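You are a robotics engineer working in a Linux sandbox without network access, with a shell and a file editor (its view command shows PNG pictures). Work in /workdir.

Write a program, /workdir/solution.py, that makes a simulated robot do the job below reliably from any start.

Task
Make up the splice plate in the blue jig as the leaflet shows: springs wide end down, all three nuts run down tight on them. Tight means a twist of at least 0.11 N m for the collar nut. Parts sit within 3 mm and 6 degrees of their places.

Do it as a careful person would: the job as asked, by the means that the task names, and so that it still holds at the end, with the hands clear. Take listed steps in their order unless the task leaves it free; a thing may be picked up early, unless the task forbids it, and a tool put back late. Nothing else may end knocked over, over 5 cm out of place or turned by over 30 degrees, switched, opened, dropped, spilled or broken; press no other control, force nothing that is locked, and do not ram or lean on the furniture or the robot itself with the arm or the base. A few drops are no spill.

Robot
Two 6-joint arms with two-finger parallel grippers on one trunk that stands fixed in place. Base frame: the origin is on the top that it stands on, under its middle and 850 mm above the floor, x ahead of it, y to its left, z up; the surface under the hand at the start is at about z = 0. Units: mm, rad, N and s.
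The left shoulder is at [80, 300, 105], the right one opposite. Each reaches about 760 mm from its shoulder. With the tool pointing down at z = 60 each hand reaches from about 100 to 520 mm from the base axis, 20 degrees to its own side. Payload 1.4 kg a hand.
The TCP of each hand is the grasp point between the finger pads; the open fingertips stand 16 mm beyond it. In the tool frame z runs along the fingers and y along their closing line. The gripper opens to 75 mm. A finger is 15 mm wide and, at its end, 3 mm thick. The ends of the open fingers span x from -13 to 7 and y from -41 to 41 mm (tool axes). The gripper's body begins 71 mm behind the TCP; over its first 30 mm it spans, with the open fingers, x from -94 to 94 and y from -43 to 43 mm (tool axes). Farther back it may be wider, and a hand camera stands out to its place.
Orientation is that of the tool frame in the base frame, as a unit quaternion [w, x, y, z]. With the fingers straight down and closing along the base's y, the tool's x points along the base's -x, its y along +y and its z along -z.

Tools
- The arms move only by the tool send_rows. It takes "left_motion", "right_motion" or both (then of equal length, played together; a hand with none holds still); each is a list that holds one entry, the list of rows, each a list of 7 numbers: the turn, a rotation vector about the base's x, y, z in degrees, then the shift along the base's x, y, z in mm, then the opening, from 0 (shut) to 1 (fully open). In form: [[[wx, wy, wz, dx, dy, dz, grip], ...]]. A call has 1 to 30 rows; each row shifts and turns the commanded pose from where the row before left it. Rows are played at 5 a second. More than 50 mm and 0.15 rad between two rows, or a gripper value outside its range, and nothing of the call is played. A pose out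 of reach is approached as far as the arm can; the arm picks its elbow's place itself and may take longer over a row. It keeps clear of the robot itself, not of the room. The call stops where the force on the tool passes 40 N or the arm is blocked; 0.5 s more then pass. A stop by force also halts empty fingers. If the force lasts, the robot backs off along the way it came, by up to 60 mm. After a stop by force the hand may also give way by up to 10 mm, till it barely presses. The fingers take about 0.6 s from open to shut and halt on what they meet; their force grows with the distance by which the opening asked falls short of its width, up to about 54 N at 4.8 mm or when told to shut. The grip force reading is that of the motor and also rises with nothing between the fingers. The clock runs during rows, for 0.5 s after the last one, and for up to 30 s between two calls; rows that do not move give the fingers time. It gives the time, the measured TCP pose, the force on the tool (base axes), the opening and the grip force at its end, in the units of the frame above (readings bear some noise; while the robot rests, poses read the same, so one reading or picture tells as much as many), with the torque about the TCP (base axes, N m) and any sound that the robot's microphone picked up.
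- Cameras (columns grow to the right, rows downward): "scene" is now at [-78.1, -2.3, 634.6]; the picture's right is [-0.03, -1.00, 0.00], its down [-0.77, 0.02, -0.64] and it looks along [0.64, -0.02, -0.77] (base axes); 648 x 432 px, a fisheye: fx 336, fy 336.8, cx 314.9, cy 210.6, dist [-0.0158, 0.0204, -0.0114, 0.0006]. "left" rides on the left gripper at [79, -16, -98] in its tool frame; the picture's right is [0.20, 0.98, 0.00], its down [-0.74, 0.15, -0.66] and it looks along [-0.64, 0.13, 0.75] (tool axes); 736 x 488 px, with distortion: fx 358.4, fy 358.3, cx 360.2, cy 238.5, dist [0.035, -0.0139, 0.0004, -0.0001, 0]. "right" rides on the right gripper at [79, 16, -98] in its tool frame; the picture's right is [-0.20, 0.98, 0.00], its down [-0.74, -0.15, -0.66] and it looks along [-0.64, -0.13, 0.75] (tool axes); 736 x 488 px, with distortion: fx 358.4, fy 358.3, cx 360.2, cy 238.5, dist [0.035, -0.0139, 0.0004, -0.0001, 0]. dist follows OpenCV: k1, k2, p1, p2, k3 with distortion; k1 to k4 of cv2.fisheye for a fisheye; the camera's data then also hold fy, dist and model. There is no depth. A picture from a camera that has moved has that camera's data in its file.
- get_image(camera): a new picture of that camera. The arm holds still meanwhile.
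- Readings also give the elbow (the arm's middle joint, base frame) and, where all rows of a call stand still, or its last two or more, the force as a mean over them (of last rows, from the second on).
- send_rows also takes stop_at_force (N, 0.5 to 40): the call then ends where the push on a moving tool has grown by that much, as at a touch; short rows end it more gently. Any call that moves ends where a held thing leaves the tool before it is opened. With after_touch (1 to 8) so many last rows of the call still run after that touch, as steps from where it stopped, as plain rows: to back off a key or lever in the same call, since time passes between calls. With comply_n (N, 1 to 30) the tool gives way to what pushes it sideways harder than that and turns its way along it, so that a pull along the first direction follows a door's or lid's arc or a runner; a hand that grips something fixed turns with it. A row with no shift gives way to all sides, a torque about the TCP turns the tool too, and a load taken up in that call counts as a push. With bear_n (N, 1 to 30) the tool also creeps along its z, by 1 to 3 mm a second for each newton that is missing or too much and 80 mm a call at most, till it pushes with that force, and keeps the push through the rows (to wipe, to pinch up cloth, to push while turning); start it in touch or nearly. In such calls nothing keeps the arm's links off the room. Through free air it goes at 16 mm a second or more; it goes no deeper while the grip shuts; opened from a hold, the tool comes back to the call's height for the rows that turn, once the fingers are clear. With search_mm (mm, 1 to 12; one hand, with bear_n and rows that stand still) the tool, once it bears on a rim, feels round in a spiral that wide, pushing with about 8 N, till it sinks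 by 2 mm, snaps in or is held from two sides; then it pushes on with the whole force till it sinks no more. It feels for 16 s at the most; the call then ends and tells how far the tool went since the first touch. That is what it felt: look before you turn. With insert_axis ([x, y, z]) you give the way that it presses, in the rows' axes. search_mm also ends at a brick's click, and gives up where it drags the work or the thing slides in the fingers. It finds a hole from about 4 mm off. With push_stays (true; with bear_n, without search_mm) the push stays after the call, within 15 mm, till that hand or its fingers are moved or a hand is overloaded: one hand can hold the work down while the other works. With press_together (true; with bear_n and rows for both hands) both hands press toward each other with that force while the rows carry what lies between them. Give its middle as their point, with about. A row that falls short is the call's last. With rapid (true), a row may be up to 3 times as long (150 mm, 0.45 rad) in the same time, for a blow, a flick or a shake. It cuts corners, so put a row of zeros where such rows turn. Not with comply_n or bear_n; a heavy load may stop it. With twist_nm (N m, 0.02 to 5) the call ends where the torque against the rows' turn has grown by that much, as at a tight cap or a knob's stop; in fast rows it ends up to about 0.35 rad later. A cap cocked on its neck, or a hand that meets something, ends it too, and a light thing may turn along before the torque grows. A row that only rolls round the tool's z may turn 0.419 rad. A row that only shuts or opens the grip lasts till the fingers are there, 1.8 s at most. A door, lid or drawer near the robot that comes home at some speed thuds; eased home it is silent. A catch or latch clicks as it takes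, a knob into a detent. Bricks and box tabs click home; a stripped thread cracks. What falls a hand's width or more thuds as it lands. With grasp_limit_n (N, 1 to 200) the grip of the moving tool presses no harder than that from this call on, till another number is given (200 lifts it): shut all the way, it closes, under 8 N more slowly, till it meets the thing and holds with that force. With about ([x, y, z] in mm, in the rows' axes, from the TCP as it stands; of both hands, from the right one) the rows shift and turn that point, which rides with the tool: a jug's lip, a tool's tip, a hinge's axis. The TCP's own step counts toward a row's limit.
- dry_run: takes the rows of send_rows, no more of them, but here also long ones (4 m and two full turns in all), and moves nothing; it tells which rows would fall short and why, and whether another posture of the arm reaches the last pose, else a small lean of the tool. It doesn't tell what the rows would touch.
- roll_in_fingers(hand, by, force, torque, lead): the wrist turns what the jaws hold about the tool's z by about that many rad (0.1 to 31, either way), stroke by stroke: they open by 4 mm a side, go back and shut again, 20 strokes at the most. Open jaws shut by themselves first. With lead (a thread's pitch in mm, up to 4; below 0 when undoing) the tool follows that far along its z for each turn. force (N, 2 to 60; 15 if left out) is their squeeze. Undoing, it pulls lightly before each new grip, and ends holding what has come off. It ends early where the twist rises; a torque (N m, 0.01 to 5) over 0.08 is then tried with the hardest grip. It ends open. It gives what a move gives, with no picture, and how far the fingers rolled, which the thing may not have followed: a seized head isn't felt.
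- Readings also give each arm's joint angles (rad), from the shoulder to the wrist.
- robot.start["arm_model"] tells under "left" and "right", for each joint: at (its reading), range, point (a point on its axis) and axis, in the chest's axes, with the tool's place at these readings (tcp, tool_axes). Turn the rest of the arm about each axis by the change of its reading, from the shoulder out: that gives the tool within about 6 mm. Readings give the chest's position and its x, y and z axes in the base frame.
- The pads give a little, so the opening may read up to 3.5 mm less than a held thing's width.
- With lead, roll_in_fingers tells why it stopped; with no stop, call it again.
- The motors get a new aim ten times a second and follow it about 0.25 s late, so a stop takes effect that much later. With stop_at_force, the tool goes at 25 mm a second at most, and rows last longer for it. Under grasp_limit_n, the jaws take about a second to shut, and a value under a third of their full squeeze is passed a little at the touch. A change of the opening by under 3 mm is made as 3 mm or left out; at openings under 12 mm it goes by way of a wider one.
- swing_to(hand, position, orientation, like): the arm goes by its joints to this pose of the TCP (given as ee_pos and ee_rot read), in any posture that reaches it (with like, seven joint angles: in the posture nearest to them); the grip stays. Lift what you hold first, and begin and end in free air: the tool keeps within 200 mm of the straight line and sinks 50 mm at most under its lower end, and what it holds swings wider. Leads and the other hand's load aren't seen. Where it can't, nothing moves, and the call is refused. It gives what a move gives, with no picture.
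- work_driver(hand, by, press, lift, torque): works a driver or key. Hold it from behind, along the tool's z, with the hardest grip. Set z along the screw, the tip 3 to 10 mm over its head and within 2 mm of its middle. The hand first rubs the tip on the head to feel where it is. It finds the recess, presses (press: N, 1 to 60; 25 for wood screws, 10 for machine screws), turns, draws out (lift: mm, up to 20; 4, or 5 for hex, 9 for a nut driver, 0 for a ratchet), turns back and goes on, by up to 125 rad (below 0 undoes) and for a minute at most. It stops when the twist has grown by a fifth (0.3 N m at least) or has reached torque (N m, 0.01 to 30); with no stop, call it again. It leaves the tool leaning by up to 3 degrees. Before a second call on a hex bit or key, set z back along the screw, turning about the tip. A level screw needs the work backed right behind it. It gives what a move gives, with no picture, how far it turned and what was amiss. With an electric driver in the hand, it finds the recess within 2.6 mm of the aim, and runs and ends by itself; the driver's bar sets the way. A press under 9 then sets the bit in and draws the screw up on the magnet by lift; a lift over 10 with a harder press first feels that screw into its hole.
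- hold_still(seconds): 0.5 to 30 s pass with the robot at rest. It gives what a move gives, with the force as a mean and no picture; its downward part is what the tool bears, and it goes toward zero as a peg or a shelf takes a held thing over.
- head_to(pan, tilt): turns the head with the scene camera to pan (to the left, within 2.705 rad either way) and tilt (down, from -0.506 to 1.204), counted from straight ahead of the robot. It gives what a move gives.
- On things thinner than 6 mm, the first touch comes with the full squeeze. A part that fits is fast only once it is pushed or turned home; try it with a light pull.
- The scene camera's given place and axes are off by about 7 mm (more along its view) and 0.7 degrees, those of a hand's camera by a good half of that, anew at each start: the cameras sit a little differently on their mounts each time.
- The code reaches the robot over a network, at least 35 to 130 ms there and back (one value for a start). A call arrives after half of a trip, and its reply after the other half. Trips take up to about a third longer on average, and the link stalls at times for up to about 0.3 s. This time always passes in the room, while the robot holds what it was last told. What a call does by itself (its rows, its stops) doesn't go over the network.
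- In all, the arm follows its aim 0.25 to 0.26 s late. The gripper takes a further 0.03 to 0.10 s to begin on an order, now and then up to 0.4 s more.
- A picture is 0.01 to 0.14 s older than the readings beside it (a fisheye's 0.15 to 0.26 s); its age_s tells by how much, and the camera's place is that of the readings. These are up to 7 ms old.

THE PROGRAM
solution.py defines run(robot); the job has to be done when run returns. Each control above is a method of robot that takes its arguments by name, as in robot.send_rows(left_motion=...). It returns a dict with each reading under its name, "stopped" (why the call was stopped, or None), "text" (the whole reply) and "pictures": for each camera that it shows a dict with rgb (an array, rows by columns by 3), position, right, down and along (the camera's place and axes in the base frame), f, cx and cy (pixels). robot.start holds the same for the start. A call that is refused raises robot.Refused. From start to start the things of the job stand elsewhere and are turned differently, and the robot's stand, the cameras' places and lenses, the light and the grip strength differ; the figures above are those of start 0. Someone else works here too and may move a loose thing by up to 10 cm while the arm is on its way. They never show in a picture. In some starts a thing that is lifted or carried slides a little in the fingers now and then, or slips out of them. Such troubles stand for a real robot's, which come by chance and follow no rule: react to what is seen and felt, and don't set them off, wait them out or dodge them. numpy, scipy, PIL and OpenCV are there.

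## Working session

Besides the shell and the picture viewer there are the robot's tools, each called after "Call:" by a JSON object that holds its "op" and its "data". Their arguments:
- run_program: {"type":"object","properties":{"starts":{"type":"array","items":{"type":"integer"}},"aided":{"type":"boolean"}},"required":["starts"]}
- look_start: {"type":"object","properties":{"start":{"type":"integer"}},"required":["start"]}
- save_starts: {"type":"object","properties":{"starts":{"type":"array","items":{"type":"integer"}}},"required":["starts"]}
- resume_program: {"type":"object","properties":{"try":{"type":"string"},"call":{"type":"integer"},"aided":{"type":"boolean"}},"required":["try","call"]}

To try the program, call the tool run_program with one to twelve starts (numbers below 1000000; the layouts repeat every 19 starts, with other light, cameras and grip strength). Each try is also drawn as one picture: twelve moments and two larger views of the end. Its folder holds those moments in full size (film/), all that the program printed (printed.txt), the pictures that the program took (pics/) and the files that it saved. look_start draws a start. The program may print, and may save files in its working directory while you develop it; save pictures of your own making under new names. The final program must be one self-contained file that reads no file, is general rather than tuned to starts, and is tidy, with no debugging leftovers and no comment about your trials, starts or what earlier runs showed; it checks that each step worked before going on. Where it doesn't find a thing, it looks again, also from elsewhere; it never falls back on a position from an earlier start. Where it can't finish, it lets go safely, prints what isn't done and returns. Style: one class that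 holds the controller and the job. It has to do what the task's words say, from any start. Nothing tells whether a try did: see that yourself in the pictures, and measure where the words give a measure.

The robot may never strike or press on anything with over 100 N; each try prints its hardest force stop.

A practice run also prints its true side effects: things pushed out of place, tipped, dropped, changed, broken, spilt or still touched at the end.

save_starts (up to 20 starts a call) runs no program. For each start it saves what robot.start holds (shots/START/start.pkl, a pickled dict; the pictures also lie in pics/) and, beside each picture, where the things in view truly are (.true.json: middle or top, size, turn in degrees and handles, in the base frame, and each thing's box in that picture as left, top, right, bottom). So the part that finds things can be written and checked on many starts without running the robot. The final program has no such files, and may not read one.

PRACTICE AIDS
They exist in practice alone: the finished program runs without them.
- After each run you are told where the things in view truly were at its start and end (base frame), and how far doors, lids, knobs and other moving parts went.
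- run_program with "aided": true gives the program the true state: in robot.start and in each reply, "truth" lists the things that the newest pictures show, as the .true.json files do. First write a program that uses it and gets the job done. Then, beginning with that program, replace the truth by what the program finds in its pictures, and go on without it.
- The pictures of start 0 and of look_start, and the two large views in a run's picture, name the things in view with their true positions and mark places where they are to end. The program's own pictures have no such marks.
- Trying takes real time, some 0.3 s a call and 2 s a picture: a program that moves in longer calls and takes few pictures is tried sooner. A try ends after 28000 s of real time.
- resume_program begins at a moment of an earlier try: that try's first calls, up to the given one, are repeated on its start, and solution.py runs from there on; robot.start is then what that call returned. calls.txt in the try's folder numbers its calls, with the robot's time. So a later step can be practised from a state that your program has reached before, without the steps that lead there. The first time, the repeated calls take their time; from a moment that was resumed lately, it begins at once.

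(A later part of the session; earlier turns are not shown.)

```bash
cd /workdir; cat src/75_handle.py src/80_nuts.py src/85_job.py
```

```text
    # ---------------------------------------------------------------------------------- handling

    def approach(self, thing, place):
        """Brings a hand over a loose thing and measures it; returns the move that is planned for it."""
        glances = 0
        for visit in range(5):
            before = thing.pose
            move = (visit or thing.failures < 2 or has_entered(thing, place)) and self.plan(thing, place)
            if move:
                arm = move.grip.arm
                arm.grip = min(1.0, move.grip.opening / FULL_OPENING)
                self.travel(arm, backed(before @ move.grip.pose, APPROACH))
                view = self.look(arm)
            elif glances < 2:
                glances += 1
                view = self.inspect_point(middle(thing.kind, before), 210, SWINGS[(thing.failures + glances + 1) % 3])
            else:
                break
            if view:
                self.locate(view, thing, doubt=True)
            if move and self.follow(thing, before, move.grip):
                return move
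        raise RuntimeError(f'the {thing.kind.name} cannot be gripped where it lies')

    def follow(self, thing, before, grip):
        """Carries a grip over to a thing's new measure; tells whether that is near enough for the grip to do."""
        repeat = thing.kind.repeat if thing.kind.repeat > 15 and lean_of(before) < 60 else 2
        goal = max((thing.pose @ pose_of(rotation=turn(EZ, own)) for own in range(0, 360, repeat)),
                   key=lambda pose: np.sum(pose[:3, :3] * before[:3, :3])) @ grip.pose
        step, grip.pose = step_between(before @ grip.pose, goal), inverse(thing.pose) @ goal
        return (np.linalg.norm(step[:3]) < 14 and np.linalg.norm(step[3:]) < 12
                and self.awkwardness(grip.arm, goal, grip.opening, thing, grip.give + 2) < np.inf)

    def hover(self, kind, grip, goal):
        """Brings the open fingers just over a part that they are to grip at a pose, and takes a picture there."""
        self.glide(grip.arm, backed(goal, kind.height - grip.hold.level + grip.hold.bite + 6), 8, rest=1)
        return self.look(grip.arm)

    def close_on(self, kind, grip, goal, within):
        """Feels the open fingers down to within that many mm of a pose, and shuts them on a part."""
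        # A part that lies flat is gripped with the fingertips just off what it lies on, which they feel for.
        arm, beyond = grip.arm, 3.5 if grip.hold.bite < 3 else 0.0
        short = self.advance(arm, backed(goal, -beyond), goal[:3, 2], beyond + 2.5 if beyond else None, 4 + beyond)
        if short > 8:
            raise RuntimeError(f'the fingers met something on their way to the {kind.name}')
        if beyond:
            self.ease_off(arm)
        elif short < 1:
            self.settle(arm, goal, within, 3)
        self.set_opening(arm, 0, grasp_limit_n=kind.squeeze)
        if abs(self.opening(arm) - grip.hold.width) > 3.5:
            raise RuntimeError(f'the fingers closed badly on the {kind.name}')

    def take(self, thing, grip):
        """Takes hold of a loose thing that the hand is over."""
        arm, kind, before = grip.arm, thing.kind, thing.pose
        self.locate(self.hover(kind, grip, before @ grip.pose), thing)
        self.tried.append(pose_of(middle(kind, thing.pose) - middle(kind, before)) @ before @ grip.pose)
        self.close_on(kind, grip, self.tried[-1], 1.5)
        held, yaw = inverse(self.tool(arm)) @ thing.pose, bearing(thing.pose[:3, 0])
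        held[1, 3] -= apply(held, EZ * grip.hold.level)[1]
        arm.held = SimpleNamespace(kind=kind, pose=held, width=self.opening(arm), home=thing.pose,
                                   facing=turn(EZ, yaw - wrapped(yaw - 90, kind.repeat)), failures=thing.failures)
        self.loose, self.tried = without(self.loose, thing), self.tried[:-1]

    def ease_off(self, arm):
        """Raises the tool until it has just left what it pressed on."""
        start = self.tool(arm)[2, 3]
        for _ in range(6):
            if self.tool(arm)[2, 3] < start + 0.4:
                self.play(arm, [np.r_[0, 0, 0.6, 0, 0, 0]])

    def lift(self, arm, height=30.0):
        self.glide(arm, self.eased(arm, shifted(self.tool(arm), EZ * height)), 6)

    def withdraw(self, arm, wider=14.0):
        """Opens the fingers and draws the hand back along them."""
        self.set_opening(arm, self.opening(arm) + wider)
        self.glide(arm, backed(self.tool(arm), 25), 6)
        self.glide(arm, self.eased(arm, backed(self.tool(arm), APPROACH - 25)), 10, rest=1)

    def let_go(self, arm):
        """Leaves the held thing where it is, among the loose ones, and returns it."""
        thing, arm.held = arm.held, None
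        thing.pose, thing.match = self.tool(arm) @ thing.pose, 1.0
        self.loose.append(thing)
        self.withdraw(arm)
        return thing

    def lay_down(self, arm, goals_for):
        """Sets the held part down at the best of the poses that suit its grip, else where it came from."""
        self.check_load(self.look(arm))
        goals = goals_for(SimpleNamespace(arm=arm, pose=inverse(arm.held.pose)))
        _, goal = self.best_goal(arm, arm.held, arm.held.pose, goals, self.opening(arm) + 12)
        goal = arm.held.home if goal is None else goal
        self.travel(arm, shifted(goal, EZ * 40) @ inverse(arm.held.pose))
        self.check_load(self.look(arm))
        self.glide(arm, shifted(goal, EZ * 14) @ inverse(arm.held.pose), 8)
        for _ in range(3):
            if self.advance(arm, shifted(goal, EZ * -12) @ inverse(arm.held.pose)) < 18:
                break
        thing = self.let_go(arm)
        self.locate(self.look(arm), thing, doubt=True)

    @staticmethod
    def over(arm, spot, height):
        """The tool's pose that holds its part upright over a spot, with its underside at a height."""
        return pose_of((*spot, height), arm.held.facing) @ inverse(arm.held.pose)

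    def underside(self, arm):
        return (self.tool(arm) @ arm.held.pose)[2, 3]

    def wriggle(self, arm):
        """Presses the held part lightly, and circles and twists it, so that it slips off a rim that it sticks on."""
        start, share = self.underside(arm), np.linspace(0, 1, 25)
        swell, angle, zero = np.sin(np.pi * share), 4 * np.pi * share, np.zeros(25)
        path = np.c_[2.8 * swell * np.cos(angle), 2.8 * swell * np.sin(angle), -PRESS * np.minimum(1, 5 * share),
                     zero, zero, arm.held.kind.twist * swell * np.sin(1.5 * angle)]
        self.play(arm, [*np.diff(path, axis=0), STILL])
        self.play(arm, [np.r_[0, 0, 0.8 * max(0.0, PRESS + self.underside(arm) - start), 0, 0, 0]])

    def enter(self, arm, place):
        """Brings the held part over its place and feels it into the pocket or onto the bolt."""
        kind, spot = arm.held.kind, (0, place)
        _, seat = self.best_goal(arm, arm.held, arm.held.pose, self.seats(kind, place), self.opening(arm) + 12)
        if seat is None:
            raise RuntimeError(f'the {kind.name} lies awkwardly in the fingers')
        arm.held.facing = seat[:3, :3]
        self.travel(arm, self.over(arm, spot, kind.mouth + 32))
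        view = self.look(arm)
        self.check_load(view)
        if kind not in (BOLT, PLATE):
            spot = self.check_bolt(view, place)
        for aim in np.add(spot, ((0, 0), (0, 0), (1.5, 0), (-1.5, 0), (0, 1.5), (0, -1.5))):
            self.advance(arm, self.over(arm, aim, kind.mouth + 7), free=3)
            self.check_load(self.look(arm))
            inside = self.over(arm, aim, kind.mouth - 6)
            if self.advance(arm, inside, gate=7.5, press=kind is NUT) > 2 and kind is not NUT:
                self.wriggle(arm)
                self.advance(arm, inside, gate=np.inf)
            if self.underside(arm) < entry_height(kind):
                return
            self.glide(arm, self.over(arm, aim, kind.mouth + 16), 6)
        raise RuntimeError(f'the {kind.name} does not enter its place')

    def lower(self, arm, place):
        """Brings a bolt or the plate that has entered its place down on the middle of its seat."""
        kind, spot = arm.held.kind, (0, place)
        if kind is PLATE:
            self.advance(arm, self.over(arm, spot, kind.seat + 7), gate=np.inf, free=3)
            self.check_load(self.look(arm))
            self.settle(arm, self.over(arm, spot, max(self.underside(arm), kind.seat + 4)), 0.6, 4)
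        for allowance in (3, 4.5, 4.5):
            self.advance(arm, self.over(arm, spot, kind.seat - 10), gate=np.inf)
            if self.underside(arm) < kind.seat + allowance:
                if kind is BOLT:
                    self.settle(arm, self.over(arm, spot, self.underside(arm) + 0.5), 0.6, 4)
                return
            self.wriggle(arm)
        raise RuntimeError(f'the {kind.name} does not go down to its seat')

    def lower_ring(self, arm, place):
        """Brings a ring down its bolt. It and the fingertips stay off the parts below, lest they drag them."""
        kind = arm.held.kind
        for clearance in (5.0, 2.0):
            tips = apply(self.tool(arm), hand_points(round(self.opening(arm))))[:, 2].min()
            goal = self.over(arm, (0, place), kind.seat + clearance + max(0.0, self.underside(arm) - tips + 2))
            if self.advance(arm, goal, free=3) > 5:
                raise RuntimeError(f'the {kind.name} does not go down to its seat')
            if clearance > 3:
                self.check_load(self.look(arm))
        if lean_of(self.tool(arm) @ arm.held.pose) > 12:
            raise RuntimeError(f'the {kind.name} has swung in the fingers')
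        self.settle(arm, goal, 0.5, 4)

    def check_set(self, arm, thing, place):
        """Measures how a part that the hand has just let go of lies at its place."""
        seen = self.inspect_place(thing.kind, place, self.look(arm))
        if seen.match < FAINT:
            self.forget(thing)
            raise RuntimeError(f'the {thing.kind.name} has not stayed at its place')
        thing.pose = seen.pose
        return thing

    def centre(self, ring, place):
        """Pinches a ring that lies beside the middle of its seat, so that the fingers push it there."""
        kind, line = ring.kind, EY[:2] if ring.kind is WASHER else unit(ring.pose[:2, 3] - (0, place))
        home = SimpleNamespace(kind=kind, pose=pose_of((0, place, kind.seat)))
        self.loose, self.lost_at[kind.name] = without(self.loose, ring), ring.pose[:3, 3]
        grips = [grip for grip in self.grips(home, kind.most_lean)
                 if grip.hold is kind.holds[-1] and abs(grip.pose[:2, 1] @ line) > 0.95]
        move = self.best_move(home, grips, lambda _: self.seats(kind, place))
        if not move:
            raise RuntimeError(f'the {kind.name} cannot be gripped at its place')
        arm, goal = move.grip.arm, home.pose @ move.grip.pose
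        arm.grip = move.grip.opening / FULL_OPENING
        self.travel(arm, backed(goal, APPROACH))
        self.look(arm)
        self.hover(kind, move.grip, goal)
        self.close_on(kind, move.grip, goal, 0.5)
        self.withdraw(arm)
        self.loose.append(ring)
        del self.lost_at[kind.name]
        return self.check_set(arm, ring, place)

    # ------------------------------------------------------------------------- running nuts down

    def stroke_limits(self, arm, place):
        """The highest and the lowest yaw of the tool between which the arm can turn a nut at a place."""
        spot = np.array([0, place, BOLT_TOP + 15])
        yaws = bearing(spot - self.base_of(arm)) + np.arange(-140, 141, 2)
        runs = groupby(yaws, lambda yaw: self.strain(arm, pose_of(spot, pointing(yaw))) < np.inf)
        longest = max((list(run) for free, run in runs if free), key=len)
        return longest[-1] - 2, longest[0] + 2

    def check_nut(self, view, nut, place):
        """Measures a nut on its bolt."""
        poses = [pose_of((0, place, nut.pose[2, 3] + rise), rotation)
                 for rotation, rise in product(NUT.attitudes[0], (-1.5, 1.5))]
        fit = best_fit(view, NUT, poses, shift_grid(2.5, 0.7), (1, 1, 2, 0.7, 0.7, 15))
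        if fit.match < FAINT:
            raise RuntimeError('the nut is no longer on its bolt')
        nut.pose = shifted(fit.pose, EZ * (nut.pose[2, 3] - fit.pose[2, 3]) / 3)

    def regrip(self, arm, nut, place, yaw, highest, squeeze):
        """Opens the fingers, goes back from a yaw as far as the arm can, and grips the nut's flats at a new yaw."""
        def over(heading):
            flats = NUT.holds[0]
            return pose_of(apply(nut.pose, EZ * flats.level) + EZ * (FINGER_TIP - flats.bite + 1), pointing(heading))

        def on_flats(heading):
            return min(highest, heading - wrapped(heading - bearing(nut.pose[:3, 0]), NUT.repeat))

        self.set_opening(arm, 36)
        start = on_flats(highest - 18)
        self.roll(arm, over(yaw), start - yaw, 16)
        self.check_nut(self.look(arm), nut, place)
        start = on_flats(start)
        for _ in range(2):
            self.settle(arm, over(start), 1.0, 3)
            self.set_opening(arm, 0, grasp_limit_n=squeeze)
            excess = self.opening(arm) - NUT.holds[0].width
            if abs(excess) < 3.5:
                return start
            # The fingers have met the flange below the flats, or the bolt above them.
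            nut.pose = shifted(nut.pose, EZ * 2.5 * np.sign(excess))
            self.set_opening(arm, 36)
        raise RuntimeError('the fingers closed badly on the nut')

    def run_down(self, arm, place):
        """Screws the held nut down, stroke by stroke, until it is down and resists a slow turn as well."""
        def yaw_near(expected):
            return expected + wrapped(bearing(-self.tool(arm)[:3, 0]) - expected)

        highest, lowest_yaw = self.stroke_limits(arm, place)
        held, arm.held, self.turning = arm.held, None, place
        nut = SimpleNamespace(kind=NUT, pose=self.tool(arm) @ held.pose)
        self.lost_at[NUT.name] = nut.pose[:3, 3]
        yaw, run, stalls = yaw_near((highest + lowest_yaw) / 2), 0.0, 0
        for stroke in range(24):
            degrees = max(lowest_yaw - yaw, -60 if stalls else -360)
            sink = -degrees / 360 * THREAD_LEAD + (1.5 if 0 < run < 700 else 0)
            ran = self.roll(arm, self.tool(arm), degrees, 4 if stalls else 16, sink, twist_nm=TIGHT)
            on_tip = stroke == 0 and nut.pose[2, 3] > BOLT_TOP - 4
            if on_tip and gap(self.tool(arm) @ held.pose, pose_of(EY * place)) > 4.5:
                arm.held = held
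                del self.lost_at[NUT.name]
                raise RuntimeError('the nut has slid off the tip of its bolt')
            turned, stalls = yaw_near(yaw + degrees / 2) - yaw, 0 if ran else stalls + 1
            nut.pose, run = nudged(nut.pose, np.r_[0, 0, turned / 360 * THREAD_LEAD, 0, 0, turned]), run - turned
            low = run > 1500 or nut.pose[2, 3] < NUT_DOWN + 3
            if stalls >= 2 and low:
                self.withdraw(arm)
                del self.lost_at[NUT.name]
                return nut
            yaw = self.regrip(arm, nut, place, yaw + turned, highest, 40 if stalls or low else 15)
        raise RuntimeError('the nut does not run down')

    # ----------------------------------------------------------------------------------- the job

    def fitted_at(self, kind, place):
        return next((thing for thing in self.fitted if thing.kind is kind and thing.place == place), None)

    def undone(self):
        """The leaflet's steps that remain, in their order."""
        return [step for step in STEPS if not self.fitted_at(*step)]

    def leeway(self, kind, place):
        """How much more than its slack a part may lie aside: a little more each time it has been set right."""
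        return 0.3 * self.touch_ups[kind.name, place]

    def next_part(self, kind, place):
        """The loose part to go on with: one that is at the place already, else the most promising."""
        def candidates():
            return [thing for thing in self.loose if thing.kind is kind]

        def away(thing):
            return np.linalg.norm(thing.pose[:2, 3] - (0, place)) > 25

        lost_at = self.lost_at.pop(kind.name, None)
        if lost_at is not None:
            if np.linalg.norm(lost_at[:2] - (0, place)) < 60:
                seen = self.inspect_place(kind, place)
                if seen.match > FAIR:
                    self.loose.append(seen)
            self.unseen = dict.fromkeys(SWINGS, LOOKOUTS[np.linalg.norm(LOOKOUTS - lost_at, axis=1).argsort()])
            self.search([kind], FAIR, near=lost_at)
        if not any(promising(thing) for thing in candidates()):
            self.search([kind], FAINT)
        if not candidates():
            raise RuntimeError(f'no {kind.name} was found')
        return min(candidates(), key=lambda thing: (away(thing), thing.failures, thing.match < FAIR, -thing.pose[1, 3]))

    def bring(self, thing, place):
        """Sets a loose thing in at its place and returns it; or only lays it down better, and returns None."""
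        thing.failures += 1
        kind, move = thing.kind, self.approach(thing, place)
        arm, entered = move.grip.arm, has_entered(thing, place)
        self.take(thing, move.grip)
        if not move.direct:
            arm.held.failures = min(0, arm.held.failures - 2)
            self.lift(arm)
            self.lay_down(arm, move.goals_for)
            return None
        if not entered:
            self.lift(arm)
            self.enter(arm, place)
        if kind is NUT:
            return self.run_down(arm, place)
        (self.lower_ring if kind in RINGS else self.lower)(arm, place)
        return self.check_set(arm, self.let_go(arm), place)

    def attempt(self, kind, place):
        """Moves one part of a kind toward its place; tells whether it now sits there."""
        thing = self.next_part(kind, place)
        if not sits(thing, place, self.leeway(kind, place)):
            self.touch_ups[kind.name, place] += has_entered(thing, place)
            thing = (self.centre if kind in RINGS and is_down(thing, place) else self.bring)(thing, place)
            if not thing or (kind is not NUT and not sits(thing, place, self.leeway(kind, place))):
                return False
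        thing.place = place
        self.loose = [other for other in self.loose if not clash(thing, other)]
        self.fitted.append(thing)
        return True

    def still_sits(self, kind, place):
        """Looks whether a fitted part has been pushed aside since; if so, it counts as loose again."""
        if (kind.name, place) not in self.reviewed:
            seen = self.inspect_place(kind, place)
            if seen.match > FAIR and not sits(seen, place, self.leeway(kind, place) + 0.4):
                self.fitted, self.reviewed = without(self.fitted, self.fitted_at(kind, place)), set()
                self.loose.append(seen)
                return False
            self.reviewed.add((kind.name, place))
        return True

    def recover(self, place):
        """After trouble, sets down what a hand still holds and draws the hands up."""
        self.reviewed, self.turning = set(), None
        for arm in self.arms:
            if arm.held:
                kind = arm.held.kind
                self.glide(arm, self.lifted(arm, self.tool(arm)), 8)
                spots = [] if kind is PLATE else self.relay_spots(SimpleNamespace(kind=kind, pose=arm.held.home), place)
                self.lay_down(arm, partial(self.lay_goals, kind, tilts=kind.rights_from, spots=spots))
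            elif not arm.parked and self.tool(arm)[2, 3] < TRAVEL_HEIGHT + 10:
                self.withdraw(arm, 12 if arm.grip == 0 else 0)

    def fit(self, kind, place):
        """Gets one part to its place in spite of troubles, unless a part below it has to be set right first."""
        below = [(PLATE, 0.0), (WASHER, place)] if kind is SPRING else [(SPRING, place)] if kind is NUT else []
        trouble, self.tried, self.unseen = None, [], dict.fromkeys(SWINGS, LOOKOUTS)
        for _ in range(20):
            try:
                if trouble:
                    self.recover(place)
                trouble = None
                if not all(self.still_sits(*step) for step in below) or self.attempt(kind, place):
                    return
            except self.troubles as error:
                trouble = error
        raise RuntimeError(trouble or f'the {kind.name} does not come to sit at its place')

    def stand_clear(self):
        """Leaves both hands empty and away from the work."""
        with suppress(*self.troubles):
            self.recover(0.0)
        for arm in self.arms:
            with suppress(*self.troubles):
                if arm.held:
                    self.advance(arm, shifted(self.tool(arm), -EZ * self.tool(arm)[2, 3]))
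                    self.let_go(arm)
                self.park(arm)

    def work(self):
        """Does the whole job, and says how it ended."""
        try:
            self.find_jig()
            for arm in self.arms:
                self.calibrate(arm)
            if not self.working():
                raise RuntimeError('neither hand camera finds the jig')
            self.search(PARTS, FAIR, swings=[0])
            for _ in range(3 * len(STEPS)):
                if self.undone():
                    self.fit(*self.undone()[0])
        except self.troubles as error:
            print(f'Stopped, as {error}.')
        self.stand_clear()
        undone = Counter(kind.name for kind, _ in self.undone())
        if undone:
            print('Not fitted:', ', '.join(f'{count} x {name}' for name, count in undone.items()))
        else:
            print('The splice plate is made up and its three nuts are tight.')


def run(robot):
    SpliceJob(robot).work()
```

```bash
cd /workdir; cat src/10_geometry.py src/20_shapes.py; cat src/25_parts.py
```

```text
"""Make up the splice plate in the blue jig: bolts, plate, washers, springs, nuts.

Everything is planned in the jig's frame: the origin lies on the bench under the middle pocket,
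x points to the leaflet, y along the jig and z up. Lengths are in mm, angles in degrees unless
they are joint angles, and poses are 4 x 4 matrices. The arms' readings are several mm and degrees
off, so a joint-space correction is learned from the hand cameras' views of the jig and the board,
and every part is measured by fitting its outline to a close picture before it is gripped or set in.
"""
from collections import Counter
from contextlib import suppress
from functools import lru_cache, partial
from itertools import groupby, product
from types import SimpleNamespace

import cv2
import numpy as np
from scipy.spatial.transform import Rotation

EX, EY, EZ = np.eye(3)


# ------------------------------------------------------------------------------------- geometry

def turn(axis, degrees):
    """The rotation matrix for a turn about a unit axis."""
    return Rotation.from_rotvec(np.multiply(axis, degrees), degrees=True).as_matrix()


def pose_of(position=(0, 0, 0), rotation=np.eye(3)):
    pose = np.eye(4)
    pose[:3, :3], pose[:3, 3] = rotation, position
    return pose


def inverse(pose):
    return pose_of(-pose[:3, 3] @ pose[:3, :3], pose[:3, :3].T)


def apply(pose, points):
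    return np.asarray(points, float) @ pose[:3, :3].T + pose[:3, 3]


def shifted(pose, shift):
    return pose_of(pose[:3, 3] + shift, pose[:3, :3])


def backed(pose, distance):
    """A tool pose drawn back along its fingers."""
    return shifted(pose, -distance * pose[:3, 2])


def nudged(pose, step):
    """The pose after a step: a shift and a rotation vector about the pose's own origin."""
    return pose_of(pose[:3, 3] + step[:3], turn(step[3:], 1) @ pose[:3, :3])


def step_between(start, end):
    rotation = Rotation.from_matrix(end[:3, :3] @ start[:3, :3].T)
    return np.r_[end[:3, 3] - start[:3, 3], rotation.as_rotvec(degrees=True)]


def unit(vectors):
    return vectors / np.maximum(np.linalg.norm(vectors, axis=-1, keepdims=True), 1e-9)


def lean_of(pose):
    """How far the pose's z axis is from straight up."""
    return np.degrees(np.arccos(np.clip(pose[2, 2], -1, 1)))


def bearing(vector):
    return np.degrees(np.arctan2(vector[1], vector[0]))


def wrapped(degrees, period=360):
    return (degrees + period / 2) % period - period / 2


def gap(first, second):
    """The level distance between two poses."""
    return np.linalg.norm(first[:2, 3] - second[:2, 3])


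# --------------------------------------------------------------------------------------- shapes
# An edge list has a row for each point on an edge: its place and the edge's direction there.
# A solid is a function that tells how far points lie outside a body (below zero inside it).

def polyline(corners, spacing, closed=False):
    corners = np.array(corners, float)
    rows = []
    for start, end in zip(corners, np.roll(corners, -1, 0) if closed else corners[1:]):
        count = max(1, round(np.linalg.norm(end - start) / spacing))
        along = (np.arange(count)[:, None] + 0.5) / count
        rows.append(np.c_[start + along * (end - start), np.tile(unit(end - start), (count, 1))])
    return np.vstack(rows)


def rectangle(x, y, half_x, half_y, z, spacing):
    """A level rectangle, anticlockwise seen from above."""
    return polyline([(x + i * half_x, y + j * half_y, z) for i, j in ((-1, -1), (1, -1), (1, 1), (-1, 1))],
                    spacing, closed=True)


def circle(radius, z, count):
    angle = np.arange(count) * 2 * np.pi / count
    cos, sin, zero = np.cos(angle), np.sin(angle), np.zeros(count)
    return np.c_[radius * cos, radius * sin, zero + z, -sin, cos, zero]


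def flanks(radius, bottom, top, eye, spacing=2.0):
    """The two lines that bound an upright cylinder as seen from the eye."""
    angles = np.arctan2(eye[1], eye[0]) + np.array([-1, 1]) * np.arccos(min(1, radius / (np.hypot(*eye[:2]) + 1e-6)))
    return np.vstack([polyline([(radius * np.cos(angle), radius * np.sin(angle), z) for z in (bottom, top)], spacing)
                      for angle in angles])


def placed(pose, edges):
    return np.c_[apply(pose, edges[:, :3]), edges[:, 3:] @ pose[:3, :3].T]


def box(points, half_x, half_y, bottom, top, x=0.0, y=0.0):
    return np.maximum(np.maximum(np.abs(points[..., 0] - x) - half_x, np.abs(points[..., 1] - y) - half_y),
                      np.maximum(bottom - points[..., 2], points[..., 2] - top))


def tube(points, outer, inner, bottom, top):
    radius = np.hypot(points[..., 0], points[..., 1])
    return np.maximum(np.maximum(radius - outer, inner - radius),
                      np.maximum(bottom - points[..., 2], points[..., 2] - top))


def unhidden(edges, eye, solid, depth):
    """The edges whose line of sight to the eye does not pass through a solid within depth."""
    path = edges[:, None, :3] + np.geomspace(0.8, depth, 22)[:, None] * unit(eye - edges[:, :3])[:, None]
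    return edges[solid(path).min(1) > -0.25]


# The fixtures.

BOARD_TOP, JIG_TOP, FRAME_TOP, POCKET_FLOOR, PITCH = 12.0, 27.8, 36.0, 26.0, 100.0
BOLT_TOP, PLATE_SEAT = POCKET_FLOOR + 52, 37.0
BOARD_X, BOARD_Y = (-100.0, 290.0), 425.0
POCKETS = (PITCH, 0.0, -PITCH)
STRIP_TOP, BLOCK_TOP, BATTEN_TOP = 18.0, 21.0, 24.0
GROUND_HEIGHTS = (0.0, BOARD_TOP, STRIP_TOP, BLOCK_TOP, POCKET_FLOOR + 1, BATTEN_TOP + 6, FRAME_TOP, PLATE_SEAT + 6)
# The wooden blocks, battens and strips that are fixed to the board: x, y, half sizes and top.
RESTS = ([(0, y, 24, 10, BLOCK_TOP) for y in (-255, -320, -385)] + [(0, y, 34, 6, BATTEN_TOP) for y in (233, 353)]
         + [(x, 320, 3, 90, STRIP_TOP) for x in (90.5, 109.5)])
# The rounded edges of the steel frames and of the jig's base show this far from their tops and bottoms.
BEVEL, ROUNDING = 1.1, 2.7
LEAFLET_FOOT, LEAFLET_BACK, LEAFLET_SIDE, LEAFLET_TOP, LEAFLET_SLOPE = 96.0, 290.0, 210.0, 277.0, 0.506


def leaflet_solid(points):
    x, y, z = np.moveaxis(points, -1, 0)
    front = (LEAFLET_FOOT + LEAFLET_SLOPE * (z - BOARD_TOP) - x) / np.hypot(1, LEAFLET_SLOPE)
    return np.maximum(np.maximum(np.abs(y) - LEAFLET_SIDE, z - LEAFLET_TOP), np.maximum(x - LEAFLET_BACK, front))


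def jig_solid(points):
    frames = [np.maximum(box(points, 20, 30, 0, FRAME_TOP, y=y), -box(points, 7, 18, POCKET_FLOOR, 99, y=y))
              for y in POCKETS]
    return np.min([box(points, 35.4, 135, 0, POCKET_FLOOR + 1), *frames], 0)


def board_solid(points):
    return np.minimum(points[..., 2], box(points, np.ptp(BOARD_X) / 2, BOARD_Y, -99, BOARD_TOP, np.mean(BOARD_X)))


def about_board(points):
    """The space over and round the board in which loose parts are looked for."""
    return box(points, np.ptp(BOARD_X) / 2 + 50, BOARD_Y + 90, -999, 999, np.mean(BOARD_X) - 28)


def clutter_solid(points):
    """The rest of the bench, where tools and spare parts lie; beside the leaflet it begins farther out."""
    free = np.minimum(about_board(points), box(points, 108, 615, -999, 999, 203))
    return np.maximum(-free, points[..., 2] - 105)


def rests_solid(points):
    return np.min([box(points, half_x, half_y, 0, top, x, y) for x, y, half_x, half_y, top in RESTS], 0)


def fixtures_solid(points):
    return np.min([board_solid(points), rests_solid(points), jig_solid(points)], 0)


def board_edges():
    edges = rectangle(np.mean(BOARD_X), 0, np.ptp(BOARD_X) / 2 - 0.4, BOARD_Y - 0.4, BOARD_TOP - 0.3, 7)
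    return edges[(edges[:, 0] < BOARD_X[1] - 1) | (np.abs(edges[:, 1]) > LEAFLET_SIDE + 40)]


def facing(edges, eye):
    """Which edges of an anticlockwise outline have the eye on their outer side."""
    return (np.cross(edges[:, 3:], EZ) * (eye - edges[:, :3])).sum(1) > 0


def blue_edges(eye):
    """The borders of the jig's blue as seen from the eye, with the blue to their left."""
    rim = rectangle(0, 0, 36, 135, JIG_TOP - ROUNDING, 5)
    rim[facing(rim, eye), 2] = BOARD_TOP + ROUNDING
    frames = np.vstack([rectangle(0, y, 20.1, 30, FRAME_TOP - BEVEL, 3) for y in POCKETS])
    frames[:, 3:] *= -1
    return np.vstack([rim, frames])


def jig_edges(eye):
    shoulder = rectangle(0, 0, 35.4, 135, JIG_TOP - BEVEL, 5)
    inner = [rectangle(0, y, *size) for y in POCKETS
             for size in ((7.95, 18.9, FRAME_TOP - BEVEL, 3), (20.1, 30, JIG_TOP - BEVEL, 6))]
    return np.vstack([blue_edges(eye), shoulder[facing(shoulder, eye)], *inner])


def fixture_edges():
    """All that the board and the jig show by themselves."""
    edges = [board_edges(), jig_edges(EZ)] + [rectangle(0, 0, 36, 135, BOARD_TOP + z, 6) for z in (0, ROUNDING)]
    edges += [rectangle(*rest[:4], z, 4) for rest in RESTS for z in (BOARD_TOP, rest[4])]
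    edges += [rectangle(0, y, 6.4, 17.4, z, 3) for y in POCKETS for z in (POCKET_FLOOR, FRAME_TOP - 4)]
    edges += [placed(pose_of((x, y + aside, 0)), circle(3, FRAME_TOP, 8))
              for x, y, aside in product((-14.5, 14.5), POCKETS, (-24, 24))]
    return np.vstack(edges)


# The hand, in the tool frame.

FINGER_Z = np.array([-60.0, -48.0, -30.0, -11.0, 0.0, 15.0, 16.0])
FINGER_OUTER = np.array([24.0, 23.5, 16.1, 8.1, 5.95, 3.3, 3.1])
FINGER_INNER = 3.9 * (16 - FINGER_Z) / 68 - 0.4
FINGER_FAR = np.array([-70.0, -62.0, -46.5, -29.9, -20.3, -4.1, -3.0])
FINGER_NEAR, FINGER_TIP, FULL_OPENING = 7.0, 17.5, 75.0


def finger_edges(opening):
    """The edges of both fingers that their own camera sees."""
    edges, tip = [], FINGER_Z[-1]
    for side in (-1, 1):
        inner, outer = side * (opening / 2 + FINGER_INNER), side * (opening / 2 + FINGER_OUTER)
        near = np.full(len(FINGER_Z), FINGER_NEAR)
        edges += [polyline(np.c_[near, outer, FINGER_Z][1:6], 2.5),
                  polyline(np.c_[near, inner, FINGER_Z][[1, 5]], 3),
                  polyline(np.c_[FINGER_FAR, inner, FINGER_Z][[3, 4, 6]], 2.5),
                  polyline([(FINGER_FAR[-1], inner[-1], tip), (FINGER_NEAR - 2, inner[-1], tip)], 1.5),
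                  polyline([(FINGER_NEAR, inner[-1], tip), (FINGER_NEAR, outer[-1], tip)], 1.5)]
    return np.vstack(edges)


def finger_corners(opening, side):
    """One finger's four long edges, each as a row of points."""
    return np.array([np.c_[x, side * (opening / 2 + y), FINGER_Z]
                     for x in (np.full(len(FINGER_Z), FINGER_NEAR), FINGER_FAR) for y in (FINGER_INNER, FINGER_OUTER)])


def finger_solid(points, opening):
    x, y, z = np.moveaxis(points, -1, 0)
    far, inner, outer = (np.interp(z, FINGER_Z, line) for line in (FINGER_FAR, FINGER_INNER, FINGER_OUTER))
    side = np.abs(y) - opening / 2
    return np.max([z - FINGER_Z[-1], x - FINGER_NEAR, far - x, inner - side, side - outer], 0)


def hand_solid(points, opening):
    return np.min([finger_solid(points, opening), box(points, 52, 43, -200, -64, -42),
                   box(points, 26, 38, -125, -73, 70), box(points, 52, opening / 2 + 26, -80, -58, -42)], 0)


@lru_cache(None)
def hand_points(opening):
    """Points on the fingers, the gripper's body and its camera, to keep them off things."""
    def block(*ranges):
        return np.stack(np.meshgrid(*[np.linspace(*limits) for limits in ranges]), -1).reshape(-1, 3)

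    fingers = []
    for z in (FINGER_TIP, 9, 0, -11, -22, -34, -46, -60):
        far, inner, outer = (np.interp(z, FINGER_Z, line) for line in (FINGER_FAR, FINGER_INNER, FINGER_OUTER))
        across = block((far, FINGER_NEAR, 2 + int((FINGER_NEAR - far) / 13)), (inner, outer, 2), (z, z, 1))
        fingers += [(across + [0, opening / 2, 0]) * [1, side, 1] for side in (-1, 1)]
    return np.vstack(fingers + [block((-94, 10, 7), (-43, 43, 6), (-100, -62, 2)),
                                block((45, 96, 4), (-38, 38, 5), (-125, -73, 2)),
                                block((-78, -8, 2), (-35, 35, 2), (-200, -135, 3))])


# The parts. Each has its origin in the middle of its underside and its z axis upward when it is set in.

def bolt_solid(points):
    return np.minimum(box(points, 16, 5.8, 0, 9.5), tube(points, np.minimum(5.8, 56 - points[..., 2]), -9, 0, 52))


def bolt_edges(eye):
    arc = np.radians(np.linspace(180, 90, 5))
    half = np.vstack([np.c_[6 * np.cos(arc) - 11, 6 * np.sin(arc)], (17, 6)])
    edges = [polyline(np.c_[np.vstack([half, -half]), np.full(12, z)], 2, closed=True) for z in (0, 9.5)]
    edges += [polyline([(*corner, 0), (*corner, 9.5)], 2) for corner in (half[-1], -half[-1])]
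    brim = circle(5.9, 49.9, 16)
    brim = brim[brim[:, :2] @ unit(eye - EZ * 50)[:2] < 2]
    return np.vstack(edges + [flanks(5.9, 13, 50, eye), brim, circle(4.6, 52, 16)])


def plate_solid(points):
    holes = np.min([box(points, 9.2, 6.55, -9, 15, x) for x in POCKETS], 0)
    return np.maximum(box(points, 125, 24, 0, 6), -holes)


def plate_edges(_eye):
    return np.vstack([rectangle(0, 0, 125.2, 24.35, z, 4) for z in (0, 6)]
                     + [rectangle(x, 0, 9.2, 6.55, z, 2) for x in POCKETS for z in (0, 6)])


def washer_solid(points):
    return tube(points, np.interp(points[..., 2], [2.1, 3.1], [18, 17]), 8.4, 0, 2.4)


def washer_edges(_eye):
    return np.vstack([circle(18, 0, 44), circle(18, 2.5, 44), circle(17.3, 3.5, 44), circle(8.4, 0, 28),
                      circle(8.4, 2.6, 28)])


def spring_solid(points):
    return tube(points, 16 - 0.18 * points[..., 2], 13.6 - 0.18 * points[..., 2], 0, 22)


def spring_edges(eye):
    """Those borders of the coil's wire that stand out against the background."""
    turns = np.linspace(0, 4.78, 330)
    radius, z = np.interp(turns, [0, 4.78], [14.85, 10.45]), np.interp(turns, [0.72, 4.06], [1.1, 21.2])
    wire = np.c_[radius * np.cos(2 * np.pi * turns), radius * np.sin(2 * np.pi * turns), z]
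    rays, along = unit(wire - eye), unit(wire[2::2] - wire[:-2:2])
    aside = unit(np.cross(along, rays[1:-1:2]))
    points, along, aside = np.tile(wire[1:-1:2], (2, 1)), np.tile(along, (2, 1)), np.vstack([aside, -aside])
    nearest = np.minimum((unit(points + 1.8 * aside - eye) @ rays.T).max(1), 1)
    free = np.sqrt(2 - 2 * nearest) * np.linalg.norm(points - eye, axis=1) > 1.6
    return np.c_[points + aside, along][free]


def nut_solid(points):
    z = points[..., 2]
    flats = np.abs(points[..., :2] @ [[0, 0.866, 0.866], [1, 0.5, -0.5]]).max(-1) - 9
    bore = np.interp(z, [0, 1, 11.7, 13], [6.2, 5, 5, 6.2])
    return np.minimum(tube(points, np.interp(z, [1, 4.2], [13, 9]), bore, 0, 4.2),
                      np.maximum(flats, tube(points, 22 - np.maximum(z, 11.6), bore, 0, 13)))


def nut_edges(_eye):
    rim = circle(1, 0, 12)[:, :2] * np.tile([10.4, 9.0], 6)[:, None]
    edges = [polyline(np.c_[rim, np.tile(z, 6)], 2, closed=True) for z in ((3.6, 4.2), (11.6, 12.75))]
    edges += [polyline([(*corner, 3.6), (*corner, 11.6)], 2.5) for corner in rim[::2]]
    return np.vstack(edges + [circle(13, 0, 36), circle(13, 1.1, 36), circle(5.05, 11.7, 20), circle(5.05, 1.3, 20)])


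def attitudes(*families):
    """The ways a part may lie, from (tilt, step between the tilt's directions, turns about its own axis)."""
    return [[turn(EZ, direction) @ turn(EX, tilt) @ turn(EZ, own) for direction in range(0, 360, step) for own in turns]
            for tilt, step, turns in families]


def hold(width, step, level, bite, depth, cost=0.0, leans=range(-45, 46, 5)):
    """A way to grip a part across this width, every step degrees round it and at these leans to its axis.

    The level of the part lies a bite behind the fingertips, which go at most depth below that level.
    """
    return SimpleNamespace(width=width, step=step, level=level, bite=bite, depth=depth, cost=cost, leans=leans)


# Each kind of part:
# - looks the same after a turn of repeat degrees, and is squeezed with that many N;
# - lies in one of its attitudes (the first is upright), or propped on something;
# - enters its place at the height mouth, twisted to and fro by twist if it sticks, and rests at seat;
# - is set in with the width of its first hold, and with the tool leaning by most_lean at most;
# - is measured there in that many sights, and set right if it lies more than slack (x, y) beside its place;
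# - comes to stand when let go at one of the tilts rights_from, and lies on its side at the tilt side.

BOLT = SimpleNamespace(
    name='bolt', count=3, solid=bolt_solid, edges=bolt_edges, height=52, repeat=180, squeeze=50,
    attitudes=attitudes((0, 360, range(0, 180, 12)), (90, 12, [0]), (104, 15, [90])),
    propped=attitudes((72, 20, [0]), (108, 20, [0]), (22, 30, [90])),
    mouth=FRAME_TOP, twist=4, seat=POCKET_FLOOR, most_lean=0, sights=1, slack=(1.7, 1.7), rights_from=[0], side=90,
    holds=[hold(11.5, 15, 27, 8, 10, 0, range(-100, 101, 5)),
           hold(11.5, 15, 41, 6, 20, 4, [*range(-135, -5, 5), *range(10, 151, 5)])])
PLATE = SimpleNamespace(
    name='plate', count=1, solid=plate_solid, edges=plate_edges, height=6, repeat=180, squeeze=200, attitudes=[],
    mouth=BOLT_TOP, twist=0.7, seat=PLATE_SEAT, most_lean=30, sights=3, slack=(1.8, 1.8), rights_from=[],
    holds=[hold(48, 180, 3, 6, 8), hold(48, 180, 3, 2.7, 2.7, 6)])
WASHER = SimpleNamespace(
    name='washer', count=3, solid=washer_solid, edges=washer_edges, height=3, repeat=15, squeeze=20,
    attitudes=attitudes((0, 360, [0])), propped=attitudes((22, 40, [0])),
    mouth=BOLT_TOP, twist=0, seat=PLATE_SEAT + 6, most_lean=25, sights=2, slack=(4.0, 2.0),
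    rights_from=[0], side=None, holds=[hold(36, 15, 1.5, 4, 6), hold(36, 15, 1.5, 1.2, 1.2, 6)])
SPRING = SimpleNamespace(
    name='spring', count=3, solid=spring_solid, edges=spring_edges, height=22, repeat=15, squeeze=15,
    attitudes=attitudes((0, 45, [0]), (102, 20, [0, 180]), (180, 60, [0])), propped=attitudes((30, 30, [0, 120, 240])),
    mouth=BOLT_TOP, twist=0, seat=PLATE_SEAT + 9, most_lean=25, sights=3, slack=(1.6, 1.6),
    rights_from=[0, 15, -15, 30, -30], side=102, holds=[hold(30, 15, 8, 5, 5.5, 0, range(-175, 181, 5))])
NUT = SimpleNamespace(
    name='nut', count=3, solid=nut_solid, edges=nut_edges, height=13, repeat=60, squeeze=25,
    attitudes=attitudes((0, 360, [0, 15, 30, 45]), (180, 360, [0, 20, 40]), (110, 15, [0])),
    propped=attitudes((37, 30, [0, 30]), (145, 40, [0])),
    mouth=BOLT_TOP, twist=0, seat=BOLT_TOP - 0.5, most_lean=0, sights=1, rights_from=[0, 20, -20, 40, -40], side=110,
    holds=[hold(19, 60, 8.5, 3.5, 3.8), hold(20, 15, 8.5, 3.5, 3.8, 7),
           hold(26, 30, 0.5, 3.5, 7, 0, [*range(-175, -55, 5), *range(60, 181, 5)])])
PLATE_UNDERSIDE = np.array(list(product(range(-120, 121, 4), range(-20, 21, 5), [0])))
PARTS, RINGS = (BOLT, PLATE, WASHER, SPRING, NUT), (WASHER, SPRING)
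STEPS = [(kind, place) for kind in PARTS for place in (POCKETS if kind.count > 1 else [0.0])]
NOTHING = SimpleNamespace(kind=None, match=0.0)
TRACE, FAINT, FAIR, SURE = 0.26, 0.33, 0.45, 0.55
THREAD_LEAD, NUT_DOWN, TIGHT = 1.75, SPRING.seat + SPRING.height, 0.18


@lru_cache(None)
def outermost(edges_of):
    """The points on a part's edges as seen from two sides."""
    return np.vstack([edges_of(EX * 999)[:, :3], edges_of(EY * 999)[:, :3]])


@lru_cache(None)
def skin(edges_of):
    """A sparse set of points on a part."""
    points = outermost(edges_of)
    return points[np.unique(np.round(points / 5), axis=0, return_index=True)[1]]


def points_on(thing):
    return apply(thing.pose, skin(thing.kind.edges))


def without(things, one):
    return [thing for thing in things if thing is not one]


def middle(kind, pose):
    return apply(pose, EZ * kind.height / 2)


def clash(thing, other):
    """Whether two things that were seen cannot both be there."""
    if PLATE in (thing.kind, other.kind):
        return thing.kind is other.kind
    return np.linalg.norm(middle(thing.kind, thing.pose) - middle(other.kind, other.pose)) < 21


def on_jig(thing):
    return jig_solid(np.r_[middle(thing.kind, thing.pose)[:2], BOARD_TOP]) < 0


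def entry_height(kind):
    """The height of a part's underside below which its pocket or bolt holds it."""
    return max(kind.mouth - 4, kind.seat + 4.5)


def has_entered(thing, place):
    x, y, z = thing.pose[:3, 3]
    return lean_of(thing.pose) < 6 and np.hypot(x, y - place) < 7 and z < entry_height(thing.kind)


def is_down(thing, place):
    """Whether a part other than a nut lies on its seat."""
    return thing.kind is not NUT and has_entered(thing, place) and thing.pose[2, 3] < thing.kind.seat + 3


def sits(thing, place, leeway):
    """Whether a part lies on the middle of its seat."""
    offset = thing.pose[:2, 3] - (0, place)
    return is_down(thing, place) and np.linalg.norm(offset / np.add(thing.kind.slack, leeway)) < 1


def promising(thing):
    """Whether a thing that was seen is worth going on with, rather than looking for another."""
    return thing.failures < 3 or thing.match > SURE


def lowest(kind, pose):
    """The height of a part's lowest point."""
    return apply(pose, outermost(kind.edges))[:, 2].min()
```

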